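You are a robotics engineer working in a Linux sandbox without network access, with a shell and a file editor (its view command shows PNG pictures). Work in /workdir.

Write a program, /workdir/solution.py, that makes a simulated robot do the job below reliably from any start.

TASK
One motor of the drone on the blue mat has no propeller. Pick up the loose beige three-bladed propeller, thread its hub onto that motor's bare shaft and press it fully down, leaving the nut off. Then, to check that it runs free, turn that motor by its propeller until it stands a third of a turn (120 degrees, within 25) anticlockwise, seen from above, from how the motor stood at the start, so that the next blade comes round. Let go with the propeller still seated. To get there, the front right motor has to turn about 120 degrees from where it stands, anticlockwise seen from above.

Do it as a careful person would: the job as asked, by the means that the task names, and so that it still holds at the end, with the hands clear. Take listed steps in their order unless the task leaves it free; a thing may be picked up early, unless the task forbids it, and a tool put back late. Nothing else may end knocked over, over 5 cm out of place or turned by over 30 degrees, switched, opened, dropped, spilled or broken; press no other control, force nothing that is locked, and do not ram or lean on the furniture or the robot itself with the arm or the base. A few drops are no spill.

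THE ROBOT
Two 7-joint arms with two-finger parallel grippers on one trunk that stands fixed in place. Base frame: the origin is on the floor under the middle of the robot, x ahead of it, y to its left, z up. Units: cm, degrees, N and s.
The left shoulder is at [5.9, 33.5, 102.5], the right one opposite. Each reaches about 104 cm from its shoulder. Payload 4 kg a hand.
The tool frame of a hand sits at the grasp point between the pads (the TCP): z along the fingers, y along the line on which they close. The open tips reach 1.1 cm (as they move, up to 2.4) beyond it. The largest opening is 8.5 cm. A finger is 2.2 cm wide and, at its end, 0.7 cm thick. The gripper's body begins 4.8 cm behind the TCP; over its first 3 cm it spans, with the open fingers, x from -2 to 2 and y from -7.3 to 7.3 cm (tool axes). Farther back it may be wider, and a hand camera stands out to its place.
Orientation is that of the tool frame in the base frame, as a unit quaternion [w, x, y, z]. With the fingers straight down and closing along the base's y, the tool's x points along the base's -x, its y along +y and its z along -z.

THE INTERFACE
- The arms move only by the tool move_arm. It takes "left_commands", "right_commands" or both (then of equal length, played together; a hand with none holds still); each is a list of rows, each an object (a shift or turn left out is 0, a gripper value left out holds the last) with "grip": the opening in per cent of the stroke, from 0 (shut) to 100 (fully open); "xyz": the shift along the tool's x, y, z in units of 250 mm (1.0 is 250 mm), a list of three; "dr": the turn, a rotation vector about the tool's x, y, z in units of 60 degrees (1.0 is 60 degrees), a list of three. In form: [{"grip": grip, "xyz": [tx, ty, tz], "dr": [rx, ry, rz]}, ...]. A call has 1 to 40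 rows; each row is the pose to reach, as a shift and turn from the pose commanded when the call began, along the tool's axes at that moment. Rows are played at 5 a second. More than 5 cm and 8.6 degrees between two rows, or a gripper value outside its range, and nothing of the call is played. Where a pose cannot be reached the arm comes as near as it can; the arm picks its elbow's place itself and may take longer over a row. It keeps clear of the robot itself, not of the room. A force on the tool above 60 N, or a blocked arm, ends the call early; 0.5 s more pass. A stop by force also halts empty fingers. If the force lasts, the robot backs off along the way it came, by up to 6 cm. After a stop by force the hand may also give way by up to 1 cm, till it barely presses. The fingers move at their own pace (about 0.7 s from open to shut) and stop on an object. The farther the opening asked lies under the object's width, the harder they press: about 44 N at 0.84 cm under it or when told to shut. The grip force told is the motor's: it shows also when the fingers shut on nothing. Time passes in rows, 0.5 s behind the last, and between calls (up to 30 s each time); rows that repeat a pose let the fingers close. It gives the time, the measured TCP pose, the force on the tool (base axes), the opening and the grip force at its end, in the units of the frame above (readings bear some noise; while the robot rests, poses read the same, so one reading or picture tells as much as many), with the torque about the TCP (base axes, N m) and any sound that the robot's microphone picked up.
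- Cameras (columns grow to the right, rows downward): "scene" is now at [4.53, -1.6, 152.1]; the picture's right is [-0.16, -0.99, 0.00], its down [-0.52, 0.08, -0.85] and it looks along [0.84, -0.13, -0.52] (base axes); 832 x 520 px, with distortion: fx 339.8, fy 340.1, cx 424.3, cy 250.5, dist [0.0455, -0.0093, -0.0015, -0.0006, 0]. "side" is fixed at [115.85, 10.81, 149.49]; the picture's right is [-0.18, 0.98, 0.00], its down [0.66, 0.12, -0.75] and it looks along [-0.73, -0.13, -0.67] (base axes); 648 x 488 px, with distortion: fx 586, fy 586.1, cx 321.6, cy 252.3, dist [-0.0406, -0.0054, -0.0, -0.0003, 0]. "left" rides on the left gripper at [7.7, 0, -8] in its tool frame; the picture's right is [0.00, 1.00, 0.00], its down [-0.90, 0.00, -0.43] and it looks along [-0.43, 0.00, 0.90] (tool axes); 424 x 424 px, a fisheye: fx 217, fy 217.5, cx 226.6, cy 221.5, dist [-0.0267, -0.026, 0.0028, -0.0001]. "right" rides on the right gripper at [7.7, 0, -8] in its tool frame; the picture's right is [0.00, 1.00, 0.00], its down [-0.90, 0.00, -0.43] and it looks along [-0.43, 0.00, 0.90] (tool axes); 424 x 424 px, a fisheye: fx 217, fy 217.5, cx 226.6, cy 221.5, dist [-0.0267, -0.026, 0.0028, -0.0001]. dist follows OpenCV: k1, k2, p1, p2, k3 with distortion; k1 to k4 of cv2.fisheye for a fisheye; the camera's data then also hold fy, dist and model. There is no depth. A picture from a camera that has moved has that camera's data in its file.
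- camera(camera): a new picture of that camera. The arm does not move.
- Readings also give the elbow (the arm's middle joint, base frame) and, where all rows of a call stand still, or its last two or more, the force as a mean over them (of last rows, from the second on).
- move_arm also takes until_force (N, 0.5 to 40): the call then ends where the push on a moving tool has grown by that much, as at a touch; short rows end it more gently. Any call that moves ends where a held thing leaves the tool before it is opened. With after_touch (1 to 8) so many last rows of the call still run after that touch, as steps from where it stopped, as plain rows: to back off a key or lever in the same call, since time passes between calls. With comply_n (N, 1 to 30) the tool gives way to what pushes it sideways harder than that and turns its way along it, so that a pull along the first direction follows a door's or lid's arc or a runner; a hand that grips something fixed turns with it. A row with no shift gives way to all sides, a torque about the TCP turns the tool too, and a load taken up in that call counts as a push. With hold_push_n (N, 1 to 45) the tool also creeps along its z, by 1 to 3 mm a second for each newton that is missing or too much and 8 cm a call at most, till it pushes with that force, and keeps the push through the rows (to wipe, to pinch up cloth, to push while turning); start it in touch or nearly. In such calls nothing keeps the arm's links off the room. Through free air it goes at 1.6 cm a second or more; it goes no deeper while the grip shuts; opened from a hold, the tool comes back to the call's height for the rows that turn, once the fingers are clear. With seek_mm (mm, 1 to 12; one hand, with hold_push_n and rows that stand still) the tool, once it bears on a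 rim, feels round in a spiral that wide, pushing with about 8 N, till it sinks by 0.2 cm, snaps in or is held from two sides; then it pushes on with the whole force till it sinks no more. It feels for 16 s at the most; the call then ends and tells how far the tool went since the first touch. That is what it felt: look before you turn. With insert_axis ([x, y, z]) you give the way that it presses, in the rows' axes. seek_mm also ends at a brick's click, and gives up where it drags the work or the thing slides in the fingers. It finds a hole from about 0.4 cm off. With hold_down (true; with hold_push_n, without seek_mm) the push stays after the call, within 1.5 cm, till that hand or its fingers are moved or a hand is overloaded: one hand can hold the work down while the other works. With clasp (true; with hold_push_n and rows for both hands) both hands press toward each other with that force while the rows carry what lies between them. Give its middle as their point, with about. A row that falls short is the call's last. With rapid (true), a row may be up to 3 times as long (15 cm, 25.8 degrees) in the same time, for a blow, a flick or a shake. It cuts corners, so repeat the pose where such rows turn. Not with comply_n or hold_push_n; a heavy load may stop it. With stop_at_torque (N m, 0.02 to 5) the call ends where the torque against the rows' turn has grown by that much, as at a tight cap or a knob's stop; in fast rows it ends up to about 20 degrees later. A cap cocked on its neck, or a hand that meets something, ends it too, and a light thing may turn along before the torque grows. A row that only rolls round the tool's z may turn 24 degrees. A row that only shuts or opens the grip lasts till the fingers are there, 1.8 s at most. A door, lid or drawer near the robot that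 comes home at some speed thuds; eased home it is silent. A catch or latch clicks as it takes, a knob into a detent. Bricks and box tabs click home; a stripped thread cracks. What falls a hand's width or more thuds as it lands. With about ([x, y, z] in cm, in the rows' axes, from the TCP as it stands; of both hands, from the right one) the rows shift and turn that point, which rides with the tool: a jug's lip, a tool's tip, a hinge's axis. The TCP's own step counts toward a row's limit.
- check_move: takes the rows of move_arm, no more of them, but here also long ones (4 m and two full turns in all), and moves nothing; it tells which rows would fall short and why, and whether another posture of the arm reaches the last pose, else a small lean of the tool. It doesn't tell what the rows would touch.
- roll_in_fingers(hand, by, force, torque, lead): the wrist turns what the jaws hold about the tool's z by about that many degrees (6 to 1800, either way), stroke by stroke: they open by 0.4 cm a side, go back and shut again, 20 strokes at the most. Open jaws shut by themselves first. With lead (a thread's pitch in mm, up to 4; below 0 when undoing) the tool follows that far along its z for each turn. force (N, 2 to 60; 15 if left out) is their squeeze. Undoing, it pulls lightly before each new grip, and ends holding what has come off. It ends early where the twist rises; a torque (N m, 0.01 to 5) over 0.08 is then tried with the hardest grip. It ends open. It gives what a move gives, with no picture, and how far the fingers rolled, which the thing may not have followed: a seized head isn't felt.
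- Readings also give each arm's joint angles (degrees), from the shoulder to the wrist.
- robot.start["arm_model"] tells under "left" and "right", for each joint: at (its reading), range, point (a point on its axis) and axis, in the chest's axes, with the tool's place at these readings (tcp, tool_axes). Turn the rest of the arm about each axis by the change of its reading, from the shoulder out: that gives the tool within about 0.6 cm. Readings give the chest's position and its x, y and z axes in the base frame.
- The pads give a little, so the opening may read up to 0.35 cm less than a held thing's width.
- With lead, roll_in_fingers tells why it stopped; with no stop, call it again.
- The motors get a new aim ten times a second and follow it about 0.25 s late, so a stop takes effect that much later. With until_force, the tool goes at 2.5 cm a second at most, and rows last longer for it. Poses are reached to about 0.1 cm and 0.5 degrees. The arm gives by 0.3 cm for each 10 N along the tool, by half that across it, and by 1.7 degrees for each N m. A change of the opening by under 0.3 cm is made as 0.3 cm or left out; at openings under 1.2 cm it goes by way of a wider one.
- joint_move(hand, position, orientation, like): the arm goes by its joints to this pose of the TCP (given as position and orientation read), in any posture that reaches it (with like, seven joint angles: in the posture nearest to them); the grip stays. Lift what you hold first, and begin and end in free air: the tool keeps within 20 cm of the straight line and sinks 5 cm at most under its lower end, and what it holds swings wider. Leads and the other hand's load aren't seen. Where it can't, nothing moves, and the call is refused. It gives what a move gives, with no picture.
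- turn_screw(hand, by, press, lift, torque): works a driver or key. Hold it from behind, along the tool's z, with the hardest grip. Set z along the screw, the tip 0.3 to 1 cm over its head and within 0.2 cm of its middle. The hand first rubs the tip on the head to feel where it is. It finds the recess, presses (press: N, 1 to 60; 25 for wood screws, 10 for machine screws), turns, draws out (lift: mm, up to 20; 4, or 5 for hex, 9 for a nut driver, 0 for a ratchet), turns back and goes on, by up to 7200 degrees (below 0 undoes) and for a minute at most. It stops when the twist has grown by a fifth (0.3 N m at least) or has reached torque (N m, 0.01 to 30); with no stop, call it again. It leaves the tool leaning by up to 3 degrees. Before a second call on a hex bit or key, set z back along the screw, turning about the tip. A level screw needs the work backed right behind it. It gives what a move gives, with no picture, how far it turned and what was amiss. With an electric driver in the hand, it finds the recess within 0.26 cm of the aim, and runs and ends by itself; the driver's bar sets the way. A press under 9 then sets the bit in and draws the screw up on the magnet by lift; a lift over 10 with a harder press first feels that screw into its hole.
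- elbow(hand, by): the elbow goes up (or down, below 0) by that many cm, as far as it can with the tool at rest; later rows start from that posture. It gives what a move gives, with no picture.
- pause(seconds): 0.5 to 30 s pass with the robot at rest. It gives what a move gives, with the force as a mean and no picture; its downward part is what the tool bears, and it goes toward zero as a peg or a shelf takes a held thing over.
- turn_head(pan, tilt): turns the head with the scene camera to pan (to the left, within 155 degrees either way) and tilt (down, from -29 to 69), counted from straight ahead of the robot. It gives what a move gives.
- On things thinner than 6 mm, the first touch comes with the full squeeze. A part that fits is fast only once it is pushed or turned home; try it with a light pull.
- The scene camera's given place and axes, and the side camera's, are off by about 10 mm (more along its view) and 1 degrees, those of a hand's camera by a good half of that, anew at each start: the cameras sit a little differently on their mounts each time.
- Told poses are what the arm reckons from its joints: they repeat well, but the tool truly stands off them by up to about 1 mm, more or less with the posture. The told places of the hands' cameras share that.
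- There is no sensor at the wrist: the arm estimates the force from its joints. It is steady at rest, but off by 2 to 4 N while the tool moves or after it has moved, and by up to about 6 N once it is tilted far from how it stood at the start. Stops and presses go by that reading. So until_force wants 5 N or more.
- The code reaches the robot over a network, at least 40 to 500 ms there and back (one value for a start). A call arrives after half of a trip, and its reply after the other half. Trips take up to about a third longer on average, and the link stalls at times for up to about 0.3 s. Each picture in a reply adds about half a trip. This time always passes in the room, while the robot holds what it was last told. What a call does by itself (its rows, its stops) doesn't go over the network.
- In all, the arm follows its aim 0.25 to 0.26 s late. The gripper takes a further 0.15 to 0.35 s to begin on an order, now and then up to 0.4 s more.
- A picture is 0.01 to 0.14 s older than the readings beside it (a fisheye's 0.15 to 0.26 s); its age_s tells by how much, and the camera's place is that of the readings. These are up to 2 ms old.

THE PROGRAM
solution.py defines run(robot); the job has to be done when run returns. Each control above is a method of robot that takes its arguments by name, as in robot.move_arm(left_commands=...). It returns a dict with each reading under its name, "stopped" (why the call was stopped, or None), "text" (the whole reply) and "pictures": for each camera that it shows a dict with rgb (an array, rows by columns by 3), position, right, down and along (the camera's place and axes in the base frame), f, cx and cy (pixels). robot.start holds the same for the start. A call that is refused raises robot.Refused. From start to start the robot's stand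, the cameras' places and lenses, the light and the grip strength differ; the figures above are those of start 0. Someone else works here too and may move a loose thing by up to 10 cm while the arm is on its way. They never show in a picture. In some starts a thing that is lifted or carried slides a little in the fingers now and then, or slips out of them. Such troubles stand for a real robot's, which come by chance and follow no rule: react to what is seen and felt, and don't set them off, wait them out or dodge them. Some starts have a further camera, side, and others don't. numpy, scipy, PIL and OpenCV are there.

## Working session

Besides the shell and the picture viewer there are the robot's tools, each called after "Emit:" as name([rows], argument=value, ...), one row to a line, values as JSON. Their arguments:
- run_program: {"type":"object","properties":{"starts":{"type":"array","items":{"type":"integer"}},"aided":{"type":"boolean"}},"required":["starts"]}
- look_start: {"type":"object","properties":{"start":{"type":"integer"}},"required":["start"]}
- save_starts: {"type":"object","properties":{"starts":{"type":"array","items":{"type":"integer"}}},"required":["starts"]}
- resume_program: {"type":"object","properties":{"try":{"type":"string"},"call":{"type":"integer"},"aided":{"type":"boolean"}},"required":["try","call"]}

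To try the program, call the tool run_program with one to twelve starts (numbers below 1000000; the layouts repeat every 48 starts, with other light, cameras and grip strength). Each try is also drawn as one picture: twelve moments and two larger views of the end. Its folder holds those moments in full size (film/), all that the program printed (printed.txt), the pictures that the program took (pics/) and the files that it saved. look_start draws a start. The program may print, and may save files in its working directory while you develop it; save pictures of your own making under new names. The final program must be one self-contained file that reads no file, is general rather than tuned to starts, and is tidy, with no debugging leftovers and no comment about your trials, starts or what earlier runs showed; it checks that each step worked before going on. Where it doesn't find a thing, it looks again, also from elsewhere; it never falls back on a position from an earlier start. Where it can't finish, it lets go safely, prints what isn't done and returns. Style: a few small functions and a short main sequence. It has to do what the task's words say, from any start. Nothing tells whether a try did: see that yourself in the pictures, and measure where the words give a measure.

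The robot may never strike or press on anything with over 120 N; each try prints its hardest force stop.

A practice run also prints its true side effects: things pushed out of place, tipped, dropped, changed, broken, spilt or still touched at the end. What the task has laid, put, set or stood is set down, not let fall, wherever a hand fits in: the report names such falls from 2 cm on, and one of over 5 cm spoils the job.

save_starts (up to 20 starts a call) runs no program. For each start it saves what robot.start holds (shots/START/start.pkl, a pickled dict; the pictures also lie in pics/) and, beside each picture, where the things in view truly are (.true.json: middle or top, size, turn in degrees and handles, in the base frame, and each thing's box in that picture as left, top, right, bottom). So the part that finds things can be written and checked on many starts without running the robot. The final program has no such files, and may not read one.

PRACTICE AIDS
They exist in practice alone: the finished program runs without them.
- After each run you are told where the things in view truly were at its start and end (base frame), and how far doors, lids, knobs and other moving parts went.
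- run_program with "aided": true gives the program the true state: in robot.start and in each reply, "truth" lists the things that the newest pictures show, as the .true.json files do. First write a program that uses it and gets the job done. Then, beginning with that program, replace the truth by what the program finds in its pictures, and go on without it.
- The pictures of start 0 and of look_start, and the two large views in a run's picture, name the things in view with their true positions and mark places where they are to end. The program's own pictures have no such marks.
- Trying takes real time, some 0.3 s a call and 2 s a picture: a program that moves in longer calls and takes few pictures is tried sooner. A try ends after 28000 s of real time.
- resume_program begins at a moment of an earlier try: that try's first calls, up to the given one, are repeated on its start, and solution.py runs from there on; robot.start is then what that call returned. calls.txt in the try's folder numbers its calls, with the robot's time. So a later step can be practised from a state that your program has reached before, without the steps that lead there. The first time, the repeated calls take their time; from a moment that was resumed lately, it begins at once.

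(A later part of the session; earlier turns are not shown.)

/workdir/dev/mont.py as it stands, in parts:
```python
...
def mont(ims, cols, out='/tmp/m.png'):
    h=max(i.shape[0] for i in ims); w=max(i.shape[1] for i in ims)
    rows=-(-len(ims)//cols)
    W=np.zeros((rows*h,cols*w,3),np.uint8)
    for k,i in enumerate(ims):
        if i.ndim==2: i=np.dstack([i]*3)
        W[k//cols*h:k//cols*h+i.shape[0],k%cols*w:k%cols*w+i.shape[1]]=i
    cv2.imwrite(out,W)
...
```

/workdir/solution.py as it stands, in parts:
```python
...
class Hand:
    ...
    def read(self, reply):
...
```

View /tmp/m.png

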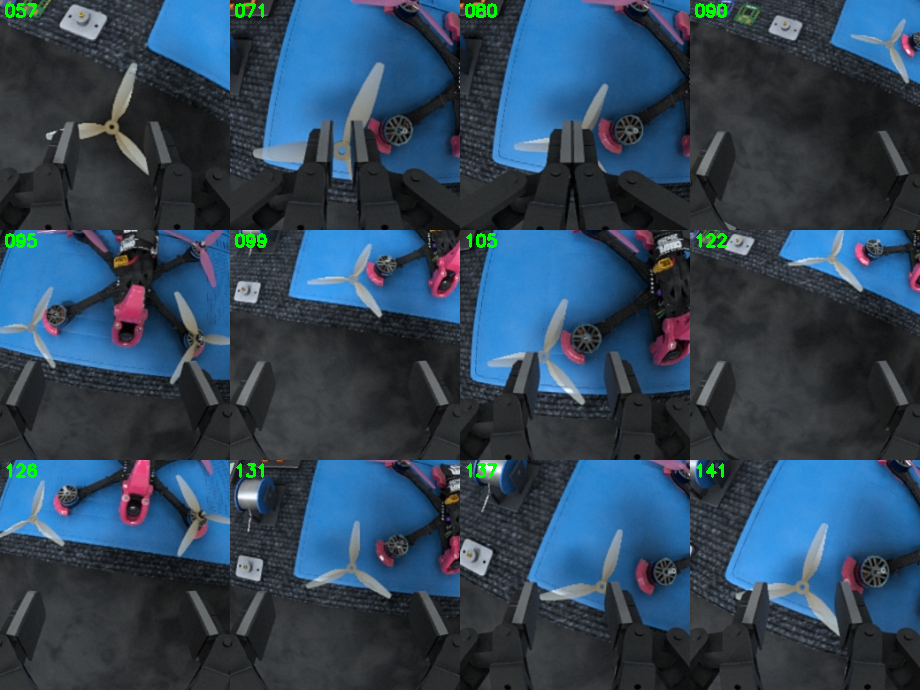

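Emit:
run_program(starts=[7013,18466,93127,140902,265531,388214,512679,647020,803345,951788])

```text
start 7013: the program ran to its end; ended at 153 s after 93 calls; force stops 0; side effects: none; picture: runs/052_start7013/film.png
truly, at the start (base frame, cm): front right motor middle [80.3, -8.0, 83.1], turned to -0.0 degrees (shut 0.0, open 360.0); propeller nut middle [79.8, -26.1, 84.8], turned -90.0 degrees; propeller middle [79.6, -27.5, 84.2], turned -90.0 degrees; front left motor middle [79.8, -26.1, 83.1], turned to -0.0 degrees (shut 0.0, open 360.0)
truly, at the end (base frame, cm): front right motor middle [80.3, -8.0, 83.1], turned to 120.4 degrees (shut 0.0, open 360.0); propeller middle [80.1, -6.6, 84.2], turned 16.0 degrees; front battery strap middle [89.1, -17.3, 86.5], turned to -0.0 degrees (shut -12.0, open 35.0); rear battery strap middle [91.7, -16.7, 86.5], turned to 0.0 degrees (shut -12.0, open 35.0); racing drone middle [86.8, -17.2, 85.3], turned 117.0 degrees; propeller middle [94.7, -7.6, 84.2], turned -90.0 degrees; rear right motor middle [93.9, -8.3, 83.1], turned to -0.0 degrees (shut 0.0, open 360.0); solder reel middle [84.5, 12.0, 84.3], turned to -0.0 degrees (shut 0.0, open 360.0); propeller nut middle [79.8, -26.1, 84.8], turned -90.0 degrees; propeller middle [79.6, -27.5, 84.2], turned -90.0 degrees; printed camera mount middle [74.5, 12.0, 81.2], turned -90.0 degrees; front left motor middle [79.8, -26.1, 83.1], turned to -0.0 degrees (shut 0.0, open 360.0); solder dispenser middle [83.6, 12.0, 82.9], turned -90.0 degrees; silicone work mat middle [89.8, -17.5, 80.8], turned -90.0 degrees; propeller nut middle [93.4, -26.4, 84.8], turned -90.0 degrees; propeller middle [92.7, -25.6, 84.2], turned -90.0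 degrees
truly, parts that move: front right motor turns from 0 (shut) to 360 (open) degrees: -0 at the start, -0 to 120.4 on the way, 120.4 at the end; front left motor turns from 0 (shut) to 360 (open) degrees: -0 at the start, -0 to -0 on the way, -0 at the end; front battery strap turns from -12 (shut) to 35 (open) degrees: -0 at the start, -0 to -0 on the way, -0 at the end; rear battery strap turns from -12 (shut) to 35 (open) degrees: 0 at the start, 0 to 0 on the way, 0 at the end; solder reel turns from 0 (shut) to 360 (open) degrees: -0 at the start, -0 to -0 on the way, -0 at the end; rear right motor turns from 0 (shut) to 360 (open) degrees: -0 at the start, -0 to -0 on the way, -0 at the end; rear left motor turns from 0 (shut) to 360 (open) degrees: -0 at the start, -0 to -0 on the way, -0 at the end; inner screw box lid turns from 0 (shut) to 150 (open) degrees: -0 at the start, -0 to -0 on the way, -0 at the end
Done: the propeller is seated and the motor has turned by 120 degrees.

start 18466: the program ran to its end; ended at 163 s after 93 calls; force stops 0; side effects: none; picture: runs/052_start18466/film.png
truly, at the start (base frame, cm): front right motor middle [75.3, -8.0, 83.1], turned to -0.0 degrees (shut 0.0, open 360.0); propeller middle [62.3, 4.5, 80.4], turned -90.0 degrees; printed camera mount middle [69.5, 12.0, 81.2], turned -90.0 degrees; circuit board middle [70.0, 19.0, 80.6], turned -90.0 degrees; circuit board middle [70.0, 24.0, 80.6], turned -82.0 degrees
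truly, at the end (base frame, cm): front right motor middle [75.2, -8.0, 83.1], turned to 119.3 degrees (shut 0.0, open 360.0); propeller middle [75.0, -6.7, 84.2], turned 18.0 degrees; front battery strap middle [84.1, -17.3, 86.5], turned to -0.1 degrees (shut -12.0, open 35.0); rear battery strap middle [86.6, -16.7, 86.5], turned to 0.0 degrees (shut -12.0, open 35.0); racing drone middle [81.8, -17.2, 85.3], turned 117.0 degrees; propeller middle [89.7, -7.6, 84.2], turned -90.0 degrees; rear right motor middle [88.8, -8.3, 83.1], turned to -0.0 degrees (shut 0.0, open 360.0); solder reel middle [79.5, 12.0, 84.3], turned to -0.0 degrees (shut 0.0, open 360.0); propeller nut middle [74.8, -26.1, 84.8], turned -90.0 degrees; propeller middle [74.6, -27.5, 84.2], turned -90.0 degrees; printed camera mount middle [69.5, 12.0, 81.2], turned -90.0 degrees; front left motor middle [74.8, -26.1, 83.1], turned to 0.0 degrees (shut 0.0, open 360.0); solder dispenser middle [78.6, 12.0, 82.9], turned -90.0 degrees; silicone work mat middle [84.7, -17.5, 80.8], turned -90.0 degrees; propeller nut middle [88.4, -26.4, 84.8], turned -90.0 degrees; propeller middle [87.7, -25.5, 84.2], turned -90.0 degrees
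truly, parts that move: front right motor turns from 0 (shut) to 360 (open) degrees: -0 at the start, -5 to 119.3 on the way, 119.3 at the end; front left motor turns from 0 (shut) to 360 (open) degrees: -0 at the start, -0 to -0 on the way, 0 at the end; front battery strap turns from -12 (shut) to 35 (open) degrees: -0 at the start, -0.1 to -0 on the way, -0.1 at the end; rear battery strap turns from -12 (shut) to 35 (open) degrees: 0 at the start, 0 to 0 on the way, 0 at the end; solder reel turns from 0 (shut) to 360 (open) degrees: -0 at the start, -0 to -0 on the way, -0 at the end; rear right motor turns from 0 (shut) to 360 (open) degrees: -0 at the start, -0 to -0 on the way, -0 at the end; rear left motor turns from 0 (shut) to 360 (open) degrees: -0 at the start, -0 to -0 on the way, 0 at the end; inner screw box lid turns from 0 (shut) to 150 (open) degrees: -0 at the start, -0 to -0 on the way, -0 at the end
Done: the propeller is seated and the motor has turned by 119 degrees.

start 93127: the program ran to its end; ended at 145 s after 92 calls; force stops 0; side effects: none; picture: runs/052_start93127/film.png
truly, at the start (base frame, cm): front right motor middle [75.3, -3.0, 83.1], turned to -0.0 degrees (shut 0.0, open 360.0); propeller middle [62.3, 9.5, 80.4], turned -90.0 degrees; brass insert middle [69.5, 17.0, 82.2], slid to 0.0 (shut 0.0, open 0.5); printed camera mount middle [69.5, 17.0, 81.2], turned -90.0 degrees; circuit board middle [70.0, 24.0, 80.6], turned -90.0 degrees; circuit board middle [70.0, 29.0, 80.6], turned -82.0 degrees
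truly, at the end (base frame, cm): front right motor middle [75.3, -3.0, 83.1], turned to 123.0 degrees (shut 0.0, open 360.0); propeller middle [75.0, -1.7, 84.2], turned 22.0 degrees; front battery strap middle [84.1, -12.3, 86.5], turned to -0.0 degrees (shut -12.0, open 35.0); rear battery strap middle [86.7, -11.7, 86.5], turned to 0.0 degrees (shut -12.0, open 35.0); racing drone middle [81.8, -12.2, 85.3], turned 117.0 degrees; propeller middle [89.7, -2.6, 84.2], turned -90.0 degrees; rear right motor middle [88.9, -3.3, 83.1], turned to -0.0 degrees (shut 0.0, open 360.0); solder reel middle [79.5, 17.0, 84.3], turned to -0.0 degrees (shut 0.0, open 360.0); propeller nut middle [74.8, -21.1, 84.8], turned -90.0 degrees; brass insert middle [69.5, 17.0, 82.2], slid to 0.0 (shut 0.0, open 0.5); propeller middle [74.6, -22.5, 84.2], turned -90.0 degrees; printed camera mount middle [69.5, 17.0, 81.2], turned -90.0 degrees; front left motor middle [74.8, -21.1, 83.1], turned to -0.0 degrees (shut 0.0, open 360.0); solder dispenser middle [78.6, 17.0, 82.9], turned -90.0 degrees; silicone work mat middle [84.8, -12.5, 80.8], turned -90.0 degrees; propeller nut middle [88.4, -21.4, 84.8], turned -90.0 degrees
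truly, parts that move: front right motor turns from 0 (shut) to 360 (open) degrees: -0 at the start, -0.7 to 123 on the way, 123 at the end; brass insert slides from 0 (shut) to 5 (open) mm: 0 at the start, 0 to 0 on the way, 0 at the end; front left motor turns from 0 (shut) to 360 (open) degrees: -0 at the start, -0 to -0 on the way, -0 at the end; front battery strap turns from -12 (shut) to 35 (open) degrees: -0 at the start, -0 to -0 on the way, -0 at the end; rear battery strap turns from -12 (shut) to 35 (open) degrees: 0 at the start, 0 to 0 on the way, 0 at the end; rear right motor turns from 0 (shut) to 360 (open) degrees: -0 at the start, -0 to -0 on the way, -0 at the end; rear left motor turns from 0 (shut) to 360 (open) degrees: -0 at the start, -0 to -0 on the way, -0 at the end; solder reel turns from 0 (shut) to 360 (open) degrees: -0 at the start, -0 to -0 on the way, -0 at the end
Done: the propeller is seated and the motor has turned by 123 degrees.

start 140902: the program ran to its end; ended at 160 s after 99 calls; force stops 0; side effects: none; picture: runs/052_start140902/film.png
truly, at the start (base frame, cm): front right motor middle [75.3, -3.0, 83.1], turned to -0.0 degrees (shut 0.0, open 360.0); propeller middle [62.3, 9.5, 80.4], turned -90.0 degrees; printed camera mount middle [69.5, 17.0, 81.2], turned -90.0 degrees; circuit board middle [70.0, 24.0, 80.6], turned -90.0 degrees; circuit board middle [70.0, 29.0, 80.6], turned -82.0 degrees; propeller middle [74.6, -22.4, 84.2], turned -90.0 degrees; front left motor middle [74.8, -21.1, 83.1], turned to -0.0 degrees (shut 0.0, open 360.0)
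truly, at the end (base frame, cm): front right motor middle [75.2, -2.9, 83.1], turned to 120.3 degrees (shut 0.0, open 360.0); propeller middle [75.0, -1.6, 84.2], turned 20.0 degrees; front battery strap middle [84.1, -12.2, 86.5], turned to -0.1 degrees (shut -12.0, open 35.0); rear battery strap middle [86.6, -11.6, 86.5], turned to 0.0 degrees (shut -12.0, open 35.0); racing drone middle [81.8, -12.1, 85.3], turned 117.0 degrees; propeller nut middle [88.8, -3.3, 84.8], turned -90.0 degrees; propeller middle [89.7, -2.6, 84.2], turned -90.0 degrees; rear right motor middle [88.8, -3.3, 83.1], turned to -0.0 degrees (shut 0.0, open 360.0); solder reel middle [79.5, 17.0, 84.3], turned to -0.0 degrees (shut 0.0, open 360.0); propeller nut middle [74.8, -21.0, 84.8], turned -90.0 degrees; propeller middle [74.6, -22.4, 84.2], turned -90.0 degrees; printed camera mount middle [69.5, 17.0, 81.2], turned -90.0 degrees; front left motor middle [74.8, -21.0, 83.1], turned to -0.0 degrees (shut 0.0, open 360.0); solder dispenser middle [78.6, 17.0, 82.9], turned -90.0 degrees; silicone work mat middle [84.8, -12.5, 80.8], turned -90.0 degrees; propeller nut middle [93.7, 0.8, 81.0], turned -90.0 degrees
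truly, parts that move: front right motor turns from 0 (shut) to 360 (open) degrees: -0 at the start, -1.7 to 120.3 on the way, 120.3 at the end; front left motor turns from 0 (shut) to 360 (open) degrees: -0 at the start, -0 to -0 on the way, -0 at the end; front battery strap turns from -12 (shut) to 35 (open) degrees: -0 at the start, -0.1 to -0 on the way, -0.1 at the end; rear battery strap turns from -12 (shut) to 35 (open) degrees: 0 at the start, 0 to 0 on the way, 0 at the end; rear right motor turns from 0 (shut) to 360 (open) degrees: -0 at the start, -0 to -0 on the way, -0 at the end; rear left motor turns from 0 (shut) to 360 (open) degrees: -0 at the start, -0 to -0 on the way, -0 at the end; solder reel turns from 0 (shut) to 360 (open) degrees: -0 at the start, -0 to -0 on the way, -0 at the end; inner screw box lid turns from 0 (shut) to 150 (open) degrees: -0 at the start, -0 to -0 on the way, -0 at the end
Done: the propeller is seated and the motor has turned by 120 degrees.

start 265531: the program ran to its end; ended at 142 s after 91 calls; force stops 0; side effects: none; picture: runs/052_start265531/film.png
truly, at the start (base frame, cm): front right motor middle [75.3, -8.0, 83.1], turned to -0.0 degrees (shut 0.0, open 360.0); propeller middle [74.6, -27.5, 84.2], turned -90.0 degrees; front left motor middle [74.8, -26.1, 83.1], turned to -0.0 degrees (shut 0.0, open 360.0); propeller middle [62.3, 4.5, 80.4], turned -90.0 degrees
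truly, at the end (base frame, cm): front right motor middle [75.2, -8.1, 83.1], turned to 118.8 degrees (shut 0.0, open 360.0); propeller middle [75.0, -6.7, 84.2], turned 17.0 degrees; front battery strap middle [84.1, -17.3, 86.5], turned to -0.1 degrees (shut -12.0, open 35.0); rear battery strap middle [86.6, -16.7, 86.5], turned to 0.0 degrees (shut -12.0, open 35.0); racing drone middle [81.8, -17.3, 85.3], turned 117.0 degrees; propeller middle [89.6, -7.6, 84.2], turned -90.0 degrees; rear right motor middle [88.8, -8.4, 83.1], turned to -0.0 degrees (shut 0.0, open 360.0); solder reel middle [79.5, 12.0, 84.3], turned to -0.0 degrees (shut 0.0, open 360.0); propeller nut middle [74.8, -26.2, 84.8], turned -90.0 degrees; propeller middle [74.6, -27.6, 84.2], turned -90.0 degrees; printed camera mount middle [69.5, 12.0, 81.2], turned -90.0 degrees; front left motor middle [74.8, -26.2, 83.1], turned to -0.0 degrees (shut 0.0, open 360.0); solder dispenser middle [78.6, 12.0, 82.9], turned -90.0 degrees; silicone work mat middle [84.8, -17.5, 80.8], turned -90.0 degrees; propeller nut middle [88.4, -26.4, 84.8], turned -90.0 degrees; propeller middle [87.7, -25.6, 84.2], turned -90.0 degrees
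truly, parts that move: front right motor turns from 0 (shut) to 360 (open) degrees: -0 at the start, -0 to 118.8 on the way, 118.8 at the end; front left motor turns from 0 (shut) to 360 (open) degrees: -0 at the start, -0 to -0 on the way, -0 at the end; front battery strap turns from -12 (shut) to 35 (open) degrees: -0 at the start, -0.1 to -0 on the way, -0.1 at the end; rear battery strap turns from -12 (shut) to 35 (open) degrees: 0 at the start, 0 to 0 on the way, 0 at the end; solder reel turns from 0 (shut) to 360 (open) degrees: -0 at the start, -0 to -0 on the way, -0 at the end; rear right motor turns from 0 (shut) to 360 (open) degrees: -0 at the start, -0 to -0 on the way, -0 at the end; rear left motor turns from 0 (shut) to 360 (open) degrees: -0 at the start, -0 to -0 on the way, 0 at the end; inner screw box lid turns from 0 (shut) to 150 (open) degrees: -0 at the start, -0 to -0 on the way, -0 at the end
Done: the propeller is seated and the motor has turned by 121 degrees.

start 388214: the program ran to its end; ended at 152 s after 92 calls; force stops 0; side effects: none; picture: runs/052_start388214/film.png
truly, at the start (base frame, cm): front right motor middle [75.3, -8.0, 83.1], turned to -0.0 degrees (shut 0.0, open 360.0); propeller middle [62.3, 4.5, 80.4], turned -90.0 degrees; brass insert middle [69.5, 12.0, 82.2], slid to 0.0 (shut 0.0, open 0.5); printed camera mount middle [69.5, 12.0, 81.2], turned -90.0 degrees; circuit board middle [70.0, 19.0, 80.6], turned -90.0 degrees; propeller nut middle [74.8, -26.1, 84.8], turned -90.0 degrees; circuit board middle [70.0, 24.0, 80.6], turned -82.0 degrees; propeller middle [74.6, -27.4, 84.2], turned -90.0 degrees; front left motor middle [74.8, -26.1, 83.1], turned to -0.0 degrees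 (shut 0.0, open 360.0)
truly, at the end (base frame, cm): front right motor middle [75.3, -8.0, 83.1], turned to 118.4 degrees (shut 0.0, open 360.0); propeller middle [75.2, -6.6, 84.2], turned 13.0 degrees; front battery strap middle [84.1, -17.3, 86.5], turned to -0.0 degrees (shut -12.0, open 35.0); rear battery strap middle [86.7, -16.7, 86.5], turned to 0.0 degrees (shut -12.0, open 35.0); racing drone middle [81.8, -17.2, 85.3], turned 117.0 degrees; propeller middle [89.7, -7.6, 84.2], turned -90.0 degrees; rear right motor middle [88.9, -8.3, 83.1], turned to -0.0 degrees (shut 0.0, open 360.0); solder reel middle [79.5, 12.0, 84.3], turned to -0.0 degrees (shut 0.0, open 360.0); brass insert middle [69.5, 12.0, 82.2], slid to 0.0 (shut 0.0, open 0.5); propeller nut middle [74.8, -26.0, 84.8], turned -90.0 degrees; propeller middle [74.6, -27.4, 84.2], turned -90.0 degrees; printed camera mount middle [69.5, 12.0, 81.2], turned -90.0 degrees; front left motor middle [74.8, -26.0, 83.1], turned to -0.0 degrees (shut 0.0, open 360.0); solder dispenser middle [78.6, 12.0, 82.9], turned -90.0 degrees; silicone work mat middle [84.8, -17.5, 80.8], turned -90.0 degrees; propeller nut middle [88.4, -26.4, 84.8], turned -90.0 degrees
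truly, parts that move: front right motor turns from 0 (shut) to 360 (open) degrees: -0 at the start, -0 to 118.4 on the way, 118.4 at the end; brass insert slides from 0 (shut) to 5 (open) mm: 0 at the start, 0 to 0 on the way, 0 at the end; front left motor turns from 0 (shut) to 360 (open) degrees: -0 at the start, -0 to -0 on the way, -0 at the end; front battery strap turns from -12 (shut) to 35 (open) degrees: -0 at the start, -0 to -0 on the way, -0 at the end; rear battery strap turns from -12 (shut) to 35 (open) degrees: 0 at the start, 0 to 0 on the way, 0 at the end; solder reel turns from 0 (shut) to 360 (open) degrees: -0 at the start, -0 to -0 on the way, -0 at the end; rear right motor turns from 0 (shut) to 360 (open) degrees: -0 at the start, -0 to -0 on the way, -0 at the end; rear left motor turns from 0 (shut) to 360 (open) degrees: -0 at the start, -0 to -0 on the way, -0 at the end
Done: the propeller is seated and the motor has turned by 119 degrees.

start 512679: the program ran to its end; ended at 144 s after 92 calls; force stops 0; side effects: none; picture: runs/052_start512679/film.png
truly, at the start (base frame, cm): front right motor middle [75.3, -3.0, 83.1], turned to -0.0 degrees (shut 0.0, open 360.0); propeller middle [62.3, 9.5, 80.4], turned -90.0 degrees; brass insert middle [69.5, 17.0, 82.2], slid to 0.0 (shut 0.0, open 0.5); printed camera mount middle [69.5, 17.0, 81.2], turned -90.0 degrees; circuit board middle [70.0, 24.0, 80.6], turned -90.0 degrees; circuit board middle [70.0, 29.0, 80.6], turned -82.0 degrees; propeller nut middle [74.8, -21.1, 84.8], turned -90.0 degrees; propeller middle [74.6, -22.5, 84.2], turned -90.0 degrees; front left motor middle [74.8, -21.1, 83.1], turned to -0.0 degrees (shut 0.0, open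 360.0)
truly, at the end (base frame, cm): front right motor middle [75.3, -3.0, 83.1], turned to 119.2 degrees (shut 0.0, open 360.0); propeller middle [75.1, -1.6, 84.2], turned 15.0 degrees; front battery strap middle [84.1, -12.3, 86.5], turned to -0.0 degrees (shut -12.0, open 35.0); rear battery strap middle [86.7, -11.7, 86.5], turned to 0.0 degrees (shut -12.0, open 35.0); racing drone middle [81.8, -12.2, 85.3], turned 117.0 degrees; propeller middle [89.7, -2.6, 84.2], turned -90.0 degrees; rear right motor middle [88.9, -3.3, 83.1], turned to -0.0 degrees (shut 0.0, open 360.0); solder reel middle [79.5, 17.0, 84.3], turned to -0.0 degrees (shut 0.0, open 360.0); propeller nut middle [74.8, -21.1, 84.8], turned -90.0 degrees; brass insert middle [69.5, 17.0, 82.2], slid to 0.0 (shut 0.0, open 0.5); propeller middle [74.6, -22.5, 84.2], turned -90.0 degrees; printed camera mount middle [69.5, 17.0, 81.2], turned -90.0 degrees; front left motor middle [74.8, -21.1, 83.1], turned to -0.0 degrees (shut 0.0, open 360.0); solder dispenser middle [78.6, 17.0, 82.9], turned -90.0 degrees; silicone work mat middle [84.8, -12.5, 80.8], turned -90.0 degrees; propeller nut middle [88.4, -21.4, 84.8], turned -90.0 degrees
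truly, parts that move: front right motor turns from 0 (shut) to 360 (open) degrees: -0 at the start, -0 to 119.2 on the way, 119.2 at the end; brass insert slides from 0 (shut) to 5 (open) mm: 0 at the start, 0 to 0 on the way, 0 at the end; front left motor turns from 0 (shut) to 360 (open) degrees: -0 at the start, -0 to -0 on the way, -0 at the end; front battery strap turns from -12 (shut) to 35 (open) degrees: -0 at the start, -0 to -0 on the way, -0 at the end; rear battery strap turns from -12 (shut) to 35 (open) degrees: 0 at the start, 0 to 0 on the way, 0 at the end; rear right motor turns from 0 (shut) to 360 (open) degrees: -0 at the start, -0 to -0 on the way, -0 at the end; solder reel turns from 0 (shut) to 360 (open) degrees: -0 at the start, -0 to -0 on the way, -0 at the end; rear left motor turns from 0 (shut) to 360 (open) degrees: -0 at the start, -0 to -0 on the way, -0 at the end
Done: the propeller is seated and the motor has turned by 120 degrees.

start 647020: the program ran to its end; ended at 152 s after 93 calls; force stops 0; side effects: none; picture: runs/052_start647020/film.png
truly, at the start (base frame, cm): front right motor middle [75.3, -13.0, 83.1], turned to -0.0 degrees (shut 0.0, open 360.0)
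truly, at the end (base frame, cm): front right motor middle [75.2, -13.0, 83.1], turned to 119.0 degrees (shut 0.0, open 360.0); propeller middle [75.2, -11.6, 84.2], turned 12.0 degrees; front battery strap middle [84.1, -22.3, 86.5], turned to -0.1 degrees (shut -12.0, open 35.0); rear battery strap middle [86.6, -21.7, 86.5], turned to 0.0 degrees (shut -12.0, open 35.0); propeller nut middle [88.8, -13.3, 84.8], turned -90.0 degrees; racing drone middle [81.8, -22.2, 85.3], turned 117.0 degrees; propeller middle [89.7, -12.6, 84.2], turned -90.0 degrees; rear right motor middle [88.8, -13.3, 83.1], turned to -0.0 degrees (shut 0.0, open 360.0); solder reel middle [79.5, 7.0, 84.3], turned to -0.0 degrees (shut 0.0, open 360.0); brass insert middle [69.5, 7.0, 82.2], slid to 0.0 (shut 0.0, open 0.5); propeller nut middle [74.8, -31.1, 84.8], turned -90.0 degrees; printed camera mount middle [69.5, 7.0, 81.2], turned -90.0 degrees; propeller middle [74.6, -32.5, 84.2], turned -90.0 degrees; solder dispenser middle [78.6, 7.0, 82.9], turned -90.0 degrees; front left motor middle [74.8, -31.1, 83.1], turned to -0.0 degrees (shut 0.0, open 360.0); silicone work mat middle [84.7, -22.5, 80.8], turned -90.0 degrees
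truly, parts that move: front right motor turns from 0 (shut) to 360 (open) degrees: -0 at the start, -1.1 to 119 on the way, 119 at the end; brass insert slides from 0 (shut) to 5 (open) mm: 0 at the start, 0 to 0 on the way, 0 at the end; front left motor turns from 0 (shut) to 360 (open) degrees: -0 at the start, -0 to -0 on the way, -0 at the end; solder reel turns from 0 (shut) to 360 (open) degrees: -0 at the start, -0 to -0 on the way, -0 at the end; front battery strap turns from -12 (shut) to 35 (open) degrees: -0 at the start, -0.1 to -0 on the way, -0.1 at the end; rear battery strap turns from -12 (shut) to 35 (open) degrees: 0 at the start, 0 to 0 on the way, 0 at the end; rear right motor turns from 0 (shut) to 360 (open) degrees: -0 at the start, -0 to -0 on the way, -0 at the end; rear left motor turns from 0 (shut) to 360 (open) degrees: -0 at the start, -0 to -0 on the way, -0 at the end
Done: the propeller is seated and the motor has turned by 120 degrees.

start 803345: the program ran to its end; ended at 149 s after 92 calls; force stops 0; side effects: none; picture: runs/052_start803345/film.png
truly, at the start (base frame, cm): front right motor middle [75.3, -3.0, 83.1], turned to -0.0 degrees (shut 0.0, open 360.0); propeller middle [62.3, 9.5, 80.4], turned -90.0 degrees; printed camera mount middle [69.5, 17.0, 81.2], turned -90.0 degrees; circuit board middle [70.0, 24.0, 80.6], turned -90.0 degrees; circuit board middle [70.0, 29.0, 80.6], turned -82.0 degrees
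truly, at the end (base frame, cm): front right motor middle [75.3, -3.0, 83.1], turned to 119.4 degrees (shut 0.0, open 360.0); propeller middle [75.0, -1.7, 84.2], turned 20.0 degrees; front battery strap middle [84.1, -12.3, 86.5], turned to -0.0 degrees (shut -12.0, open 35.0); rear battery strap middle [86.7, -11.7, 86.5], turned to 0.0 degrees (shut -12.0, open 35.0); racing drone middle [81.8, -12.2, 85.3], turned 117.0 degrees; propeller middle [89.7, -2.6, 84.2], turned -90.0 degrees; rear right motor middle [88.9, -3.3, 83.1], turned to 0.0 degrees (shut 0.0, open 360.0); solder reel middle [79.5, 17.0, 84.3], turned to -0.0 degrees (shut 0.0, open 360.0); propeller nut middle [74.8, -21.1, 84.8], turned -90.0 degrees; propeller middle [74.6, -22.5, 84.2], turned -90.0 degrees; printed camera mount middle [69.5, 17.0, 81.2], turned -90.0 degrees; front left motor middle [74.8, -21.1, 83.1], turned to -0.0 degrees (shut 0.0, open 360.0); solder dispenser middle [78.6, 17.0, 82.9], turned -90.0 degrees; silicone work mat middle [84.8, -12.5, 80.8], turned -90.0 degrees; propeller middle [87.7, -20.6, 84.2], turned -90.0 degrees; rear left motor middle [88.4, -21.4, 83.1], turned to 0.0 degrees (shut 0.0, open 360.0)
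truly, parts that move: front right motor turns from 0 (shut) to 360 (open) degrees: -0 at the start, -5.1 to 119.4 on the way, 119.4 at the end; front left motor turns from 0 (shut) to 360 (open) degrees: -0 at the start, -0 to -0 on the way, -0 at the end; front battery strap turns from -12 (shut) to 35 (open) degrees: -0 at the start, -0 to -0 on the way, -0 at the end; rear battery strap turns from -12 (shut) to 35 (open) degrees: 0 at the start, 0 to 0 on the way, 0 at the end; rear right motor turns from 0 (shut) to 360 (open) degrees: -0 at the start, -0 to -0 on the way, 0 at the end; rear left motor turns from 0 (shut) to 360 (open) degrees: -0 at the start, -0 to -0 on the way, 0 at the end; solder reel turns from 0 (shut) to 360 (open) degrees: -0 at the start, -0 to -0 on the way, -0 at the end; inner screw box lid turns from 0 (shut) to 150 (open) degrees: -0 at the start, -0 to -0 on the way, -0 at the end
Done: the propeller is seated and the motor has turned by 120 degrees.

start 951788: the program ran to its end; ended at 160 s after 93 calls; force stops 0; side effects: none; picture: runs/052_start951788/film.png
truly, at the start (base frame, cm): front right motor middle [75.3, -8.0, 83.1], turned to -0.0 degrees (shut 0.0, open 360.0); propeller middle [62.3, 4.5, 80.4], turned -90.0 degrees; propeller nut middle [74.8, -26.1, 84.8], turned -90.0 degrees; propeller middle [74.6, -27.4, 84.2], turned -90.0 degrees; front left motor middle [74.8, -26.1, 83.1], turned to -0.0 degrees (shut 0.0, open 360.0); brass insert middle [69.5, 12.0, 82.2], slid to 0.0 (shut 0.0, open 0.5); printed camera mount middle [69.5, 12.0, 81.2], turned -90.0 degrees; circuit board middle [70.0, 19.0, 80.6], turned -90.0 degrees; circuit board middle [70.0, 24.0, 80.6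], turned -82.0 degrees; racing drone middle [81.8, -17.2, 85.3], turned 117.0 degrees; front battery strap middle [84.1, -17.3, 86.5], turned to -0.0 degrees (shut -12.0, open 35.0)
truly, at the end (base frame, cm): front right motor middle [75.3, -8.0, 83.1], turned to 120.8 degrees (shut 0.0, open 360.0); propeller middle [75.1, -6.6, 84.2], turned 17.0 degrees; front battery strap middle [84.1, -17.3, 86.5], turned to -0.0 degrees (shut -12.0, open 35.0); rear battery strap middle [86.7, -16.7, 86.5], turned to 0.0 degrees (shut -12.0, open 35.0); racing drone middle [81.8, -17.2, 85.3], turned 117.0 degrees; propeller middle [89.7, -7.6, 84.2], turned -90.0 degrees; rear right motor middle [88.9, -8.3, 83.1], turned to 0.0 degrees (shut 0.0, open 360.0); solder reel middle [79.5, 12.0, 84.3], turned to -0.0 degrees (shut 0.0, open 360.0); brass insert middle [69.5, 12.0, 82.2], slid to 0.0 (shut 0.0, open 0.5); propeller nut middle [74.8, -26.1, 84.8], turned -90.0 degrees; propeller middle [74.6, -27.4, 84.2], turned -90.0 degrees; printed camera mount middle [69.5, 12.0, 81.2], turned -90.0 degrees; front left motor middle [74.8, -26.1, 83.1], turned to -0.0 degrees (shut 0.0, open 360.0); solder dispenser middle [78.6, 12.0, 82.9], turned -90.0 degrees; silicone work mat middle [84.8, -17.5, 80.8], turned -90.0 degrees; propeller nut middle [88.4, -26.4, 84.8], turned -90.0 degrees
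truly, parts that move: front right motor turns from 0 (shut) to 360 (open) degrees: -0 at the start, -4.3 to 120.8 on the way, 120.8 at the end; front left motor turns from 0 (shut) to 360 (open) degrees: -0 at the start, -0 to -0 on the way, -0 at the end; brass insert slides from 0 (shut) to 5 (open) mm: 0 at the start, 0 to 0 on the way, 0 at the end; front battery strap turns from -12 (shut) to 35 (open) degrees: -0 at the start, -0 to -0 on the way, -0 at the end; rear battery strap turns from -12 (shut) to 35 (open) degrees: 0 at the start, 0 to 0 on the way, 0 at the end; solder reel turns from 0 (shut) to 360 (open) degrees: -0 at the start, -0 to -0 on the way, -0 at the end; rear right motor turns from 0 (shut) to 360 (open) degrees: -0 at the start, -0 to -0 on the way, 0 at the end; rear left motor turns from 0 (shut) to 360 (open) degrees: -0 at the start, -0 to -0 on the way, 0 at the end
Done: the propeller is seated and the motor has turned by 122 degrees.
```

```bash
cd /workdir; cmp solution.py runs/052_start951788/solution.py && cmp solution.py runs/050_start40/solution.py && echo same; grep -n "#" solution.py | cut -c1-140; python3 - <<'P'
import ast,re,glob,cv2,sys
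src=open('solution.py').read(); t=ast.parse(src)
names=[n.name for n in ast.walk(t) if isinstance(n,(ast.FunctionDef,ast.ClassDef))]+[x.id for n in t.body if isinstance(n,ast.Assign) for x in ast.walk(n.targets[0]) if isinstance(x,ast.Name)]+[a.name for n in t.body if isinstance(n,(ast.Import,ast.ImportFrom)) for a in n.names]
print('unused:',[n for n in names if len(re.findall(r'\b'+n+r'\b',src))<2])
sys.path.insert(0,'dev'); from mont import mont
mont([cv2.resize(cv2.imread(sorted(glob.glob(d+'/pics/*right.png'))[-1])[150:350,120:320],(200,200)) for d in sorted(glob.glob('runs/052_*'))],5)
P
```

```text
same
17:POSTURE = [25, 25, -13, 77, 16, 51, -23]  # joint angles that leave the arm room to all sides
18:TIP = np.array([-1.1, 0, 2.35])  # lower corner of the shut fingertips, in the tool frame
19:MOUNT = np.array([[0, 1, 0], [-.903, 0, -.43], [-.43, 0, .903]])  # camera axes from tool axes
20:TILT = 35  # lean of the hand at which its camera is straight over the fingertips
21:CLEAR = 13.0  # height over the bench at which the fingertips pass over the drone
22:BELL = 3.0  # top of the motor's bell over the bench
23:ON_TIP, SEATED = 2.3, 0.8  # the hub over the bell: resting on the shaft's end, and home
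24:FLATS = 22  # the hand's heading from a blade's at which the pads lie flat on the hub
32:# ---------------------------------------------------------------- geometry
102:AHEAD = (abs(EDGE[:, 1]) < .45) | (EDGE[:, 0] > 2.2)  # the part of it that the fingers never hide
104:                 for beside in (0, -1.1, 1.1)])  # along the middle of each blade, and to both sides of it
109:# ---------------------------------------------------------------- the robot
241:# ---------------------------------------------------------------- seeing
422:# ---------------------------------------------------------------- finding things
580:# ---------------------------------------------------------------- the steps
603:        # The joints stick in small sideways steps, so each correction ends with a run downwards.
673:    tilt = np.clip(2.5 * (apart(spot, SHOULDER) - 62), 15, TILT)  # as upright as the arm's reach allows
730:        spare = places[0] - 7 * heading(facing(places[0]))  # free bench, a little nearer than where it first lay
742:                if len(places) > 1:  # a propeller that fell may have spun the motor
755:        # The fingers open before they lift, lest they have closed on the shaft.
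unused: ['numpy']
```

View /tmp/m.png

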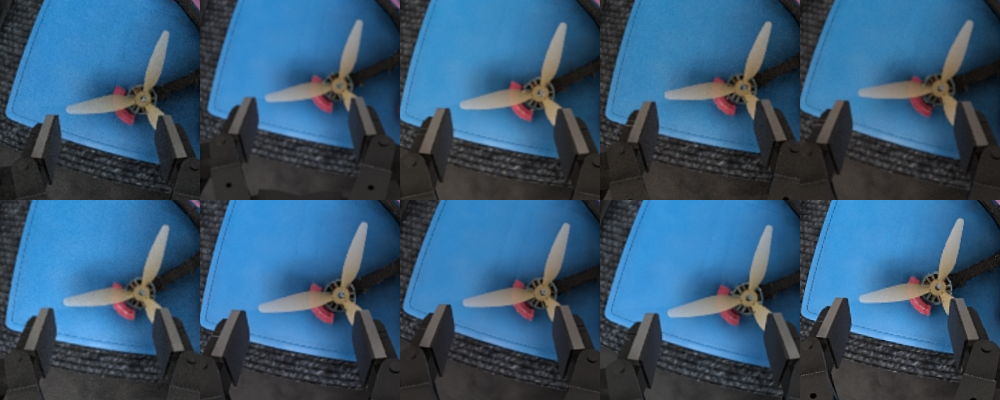

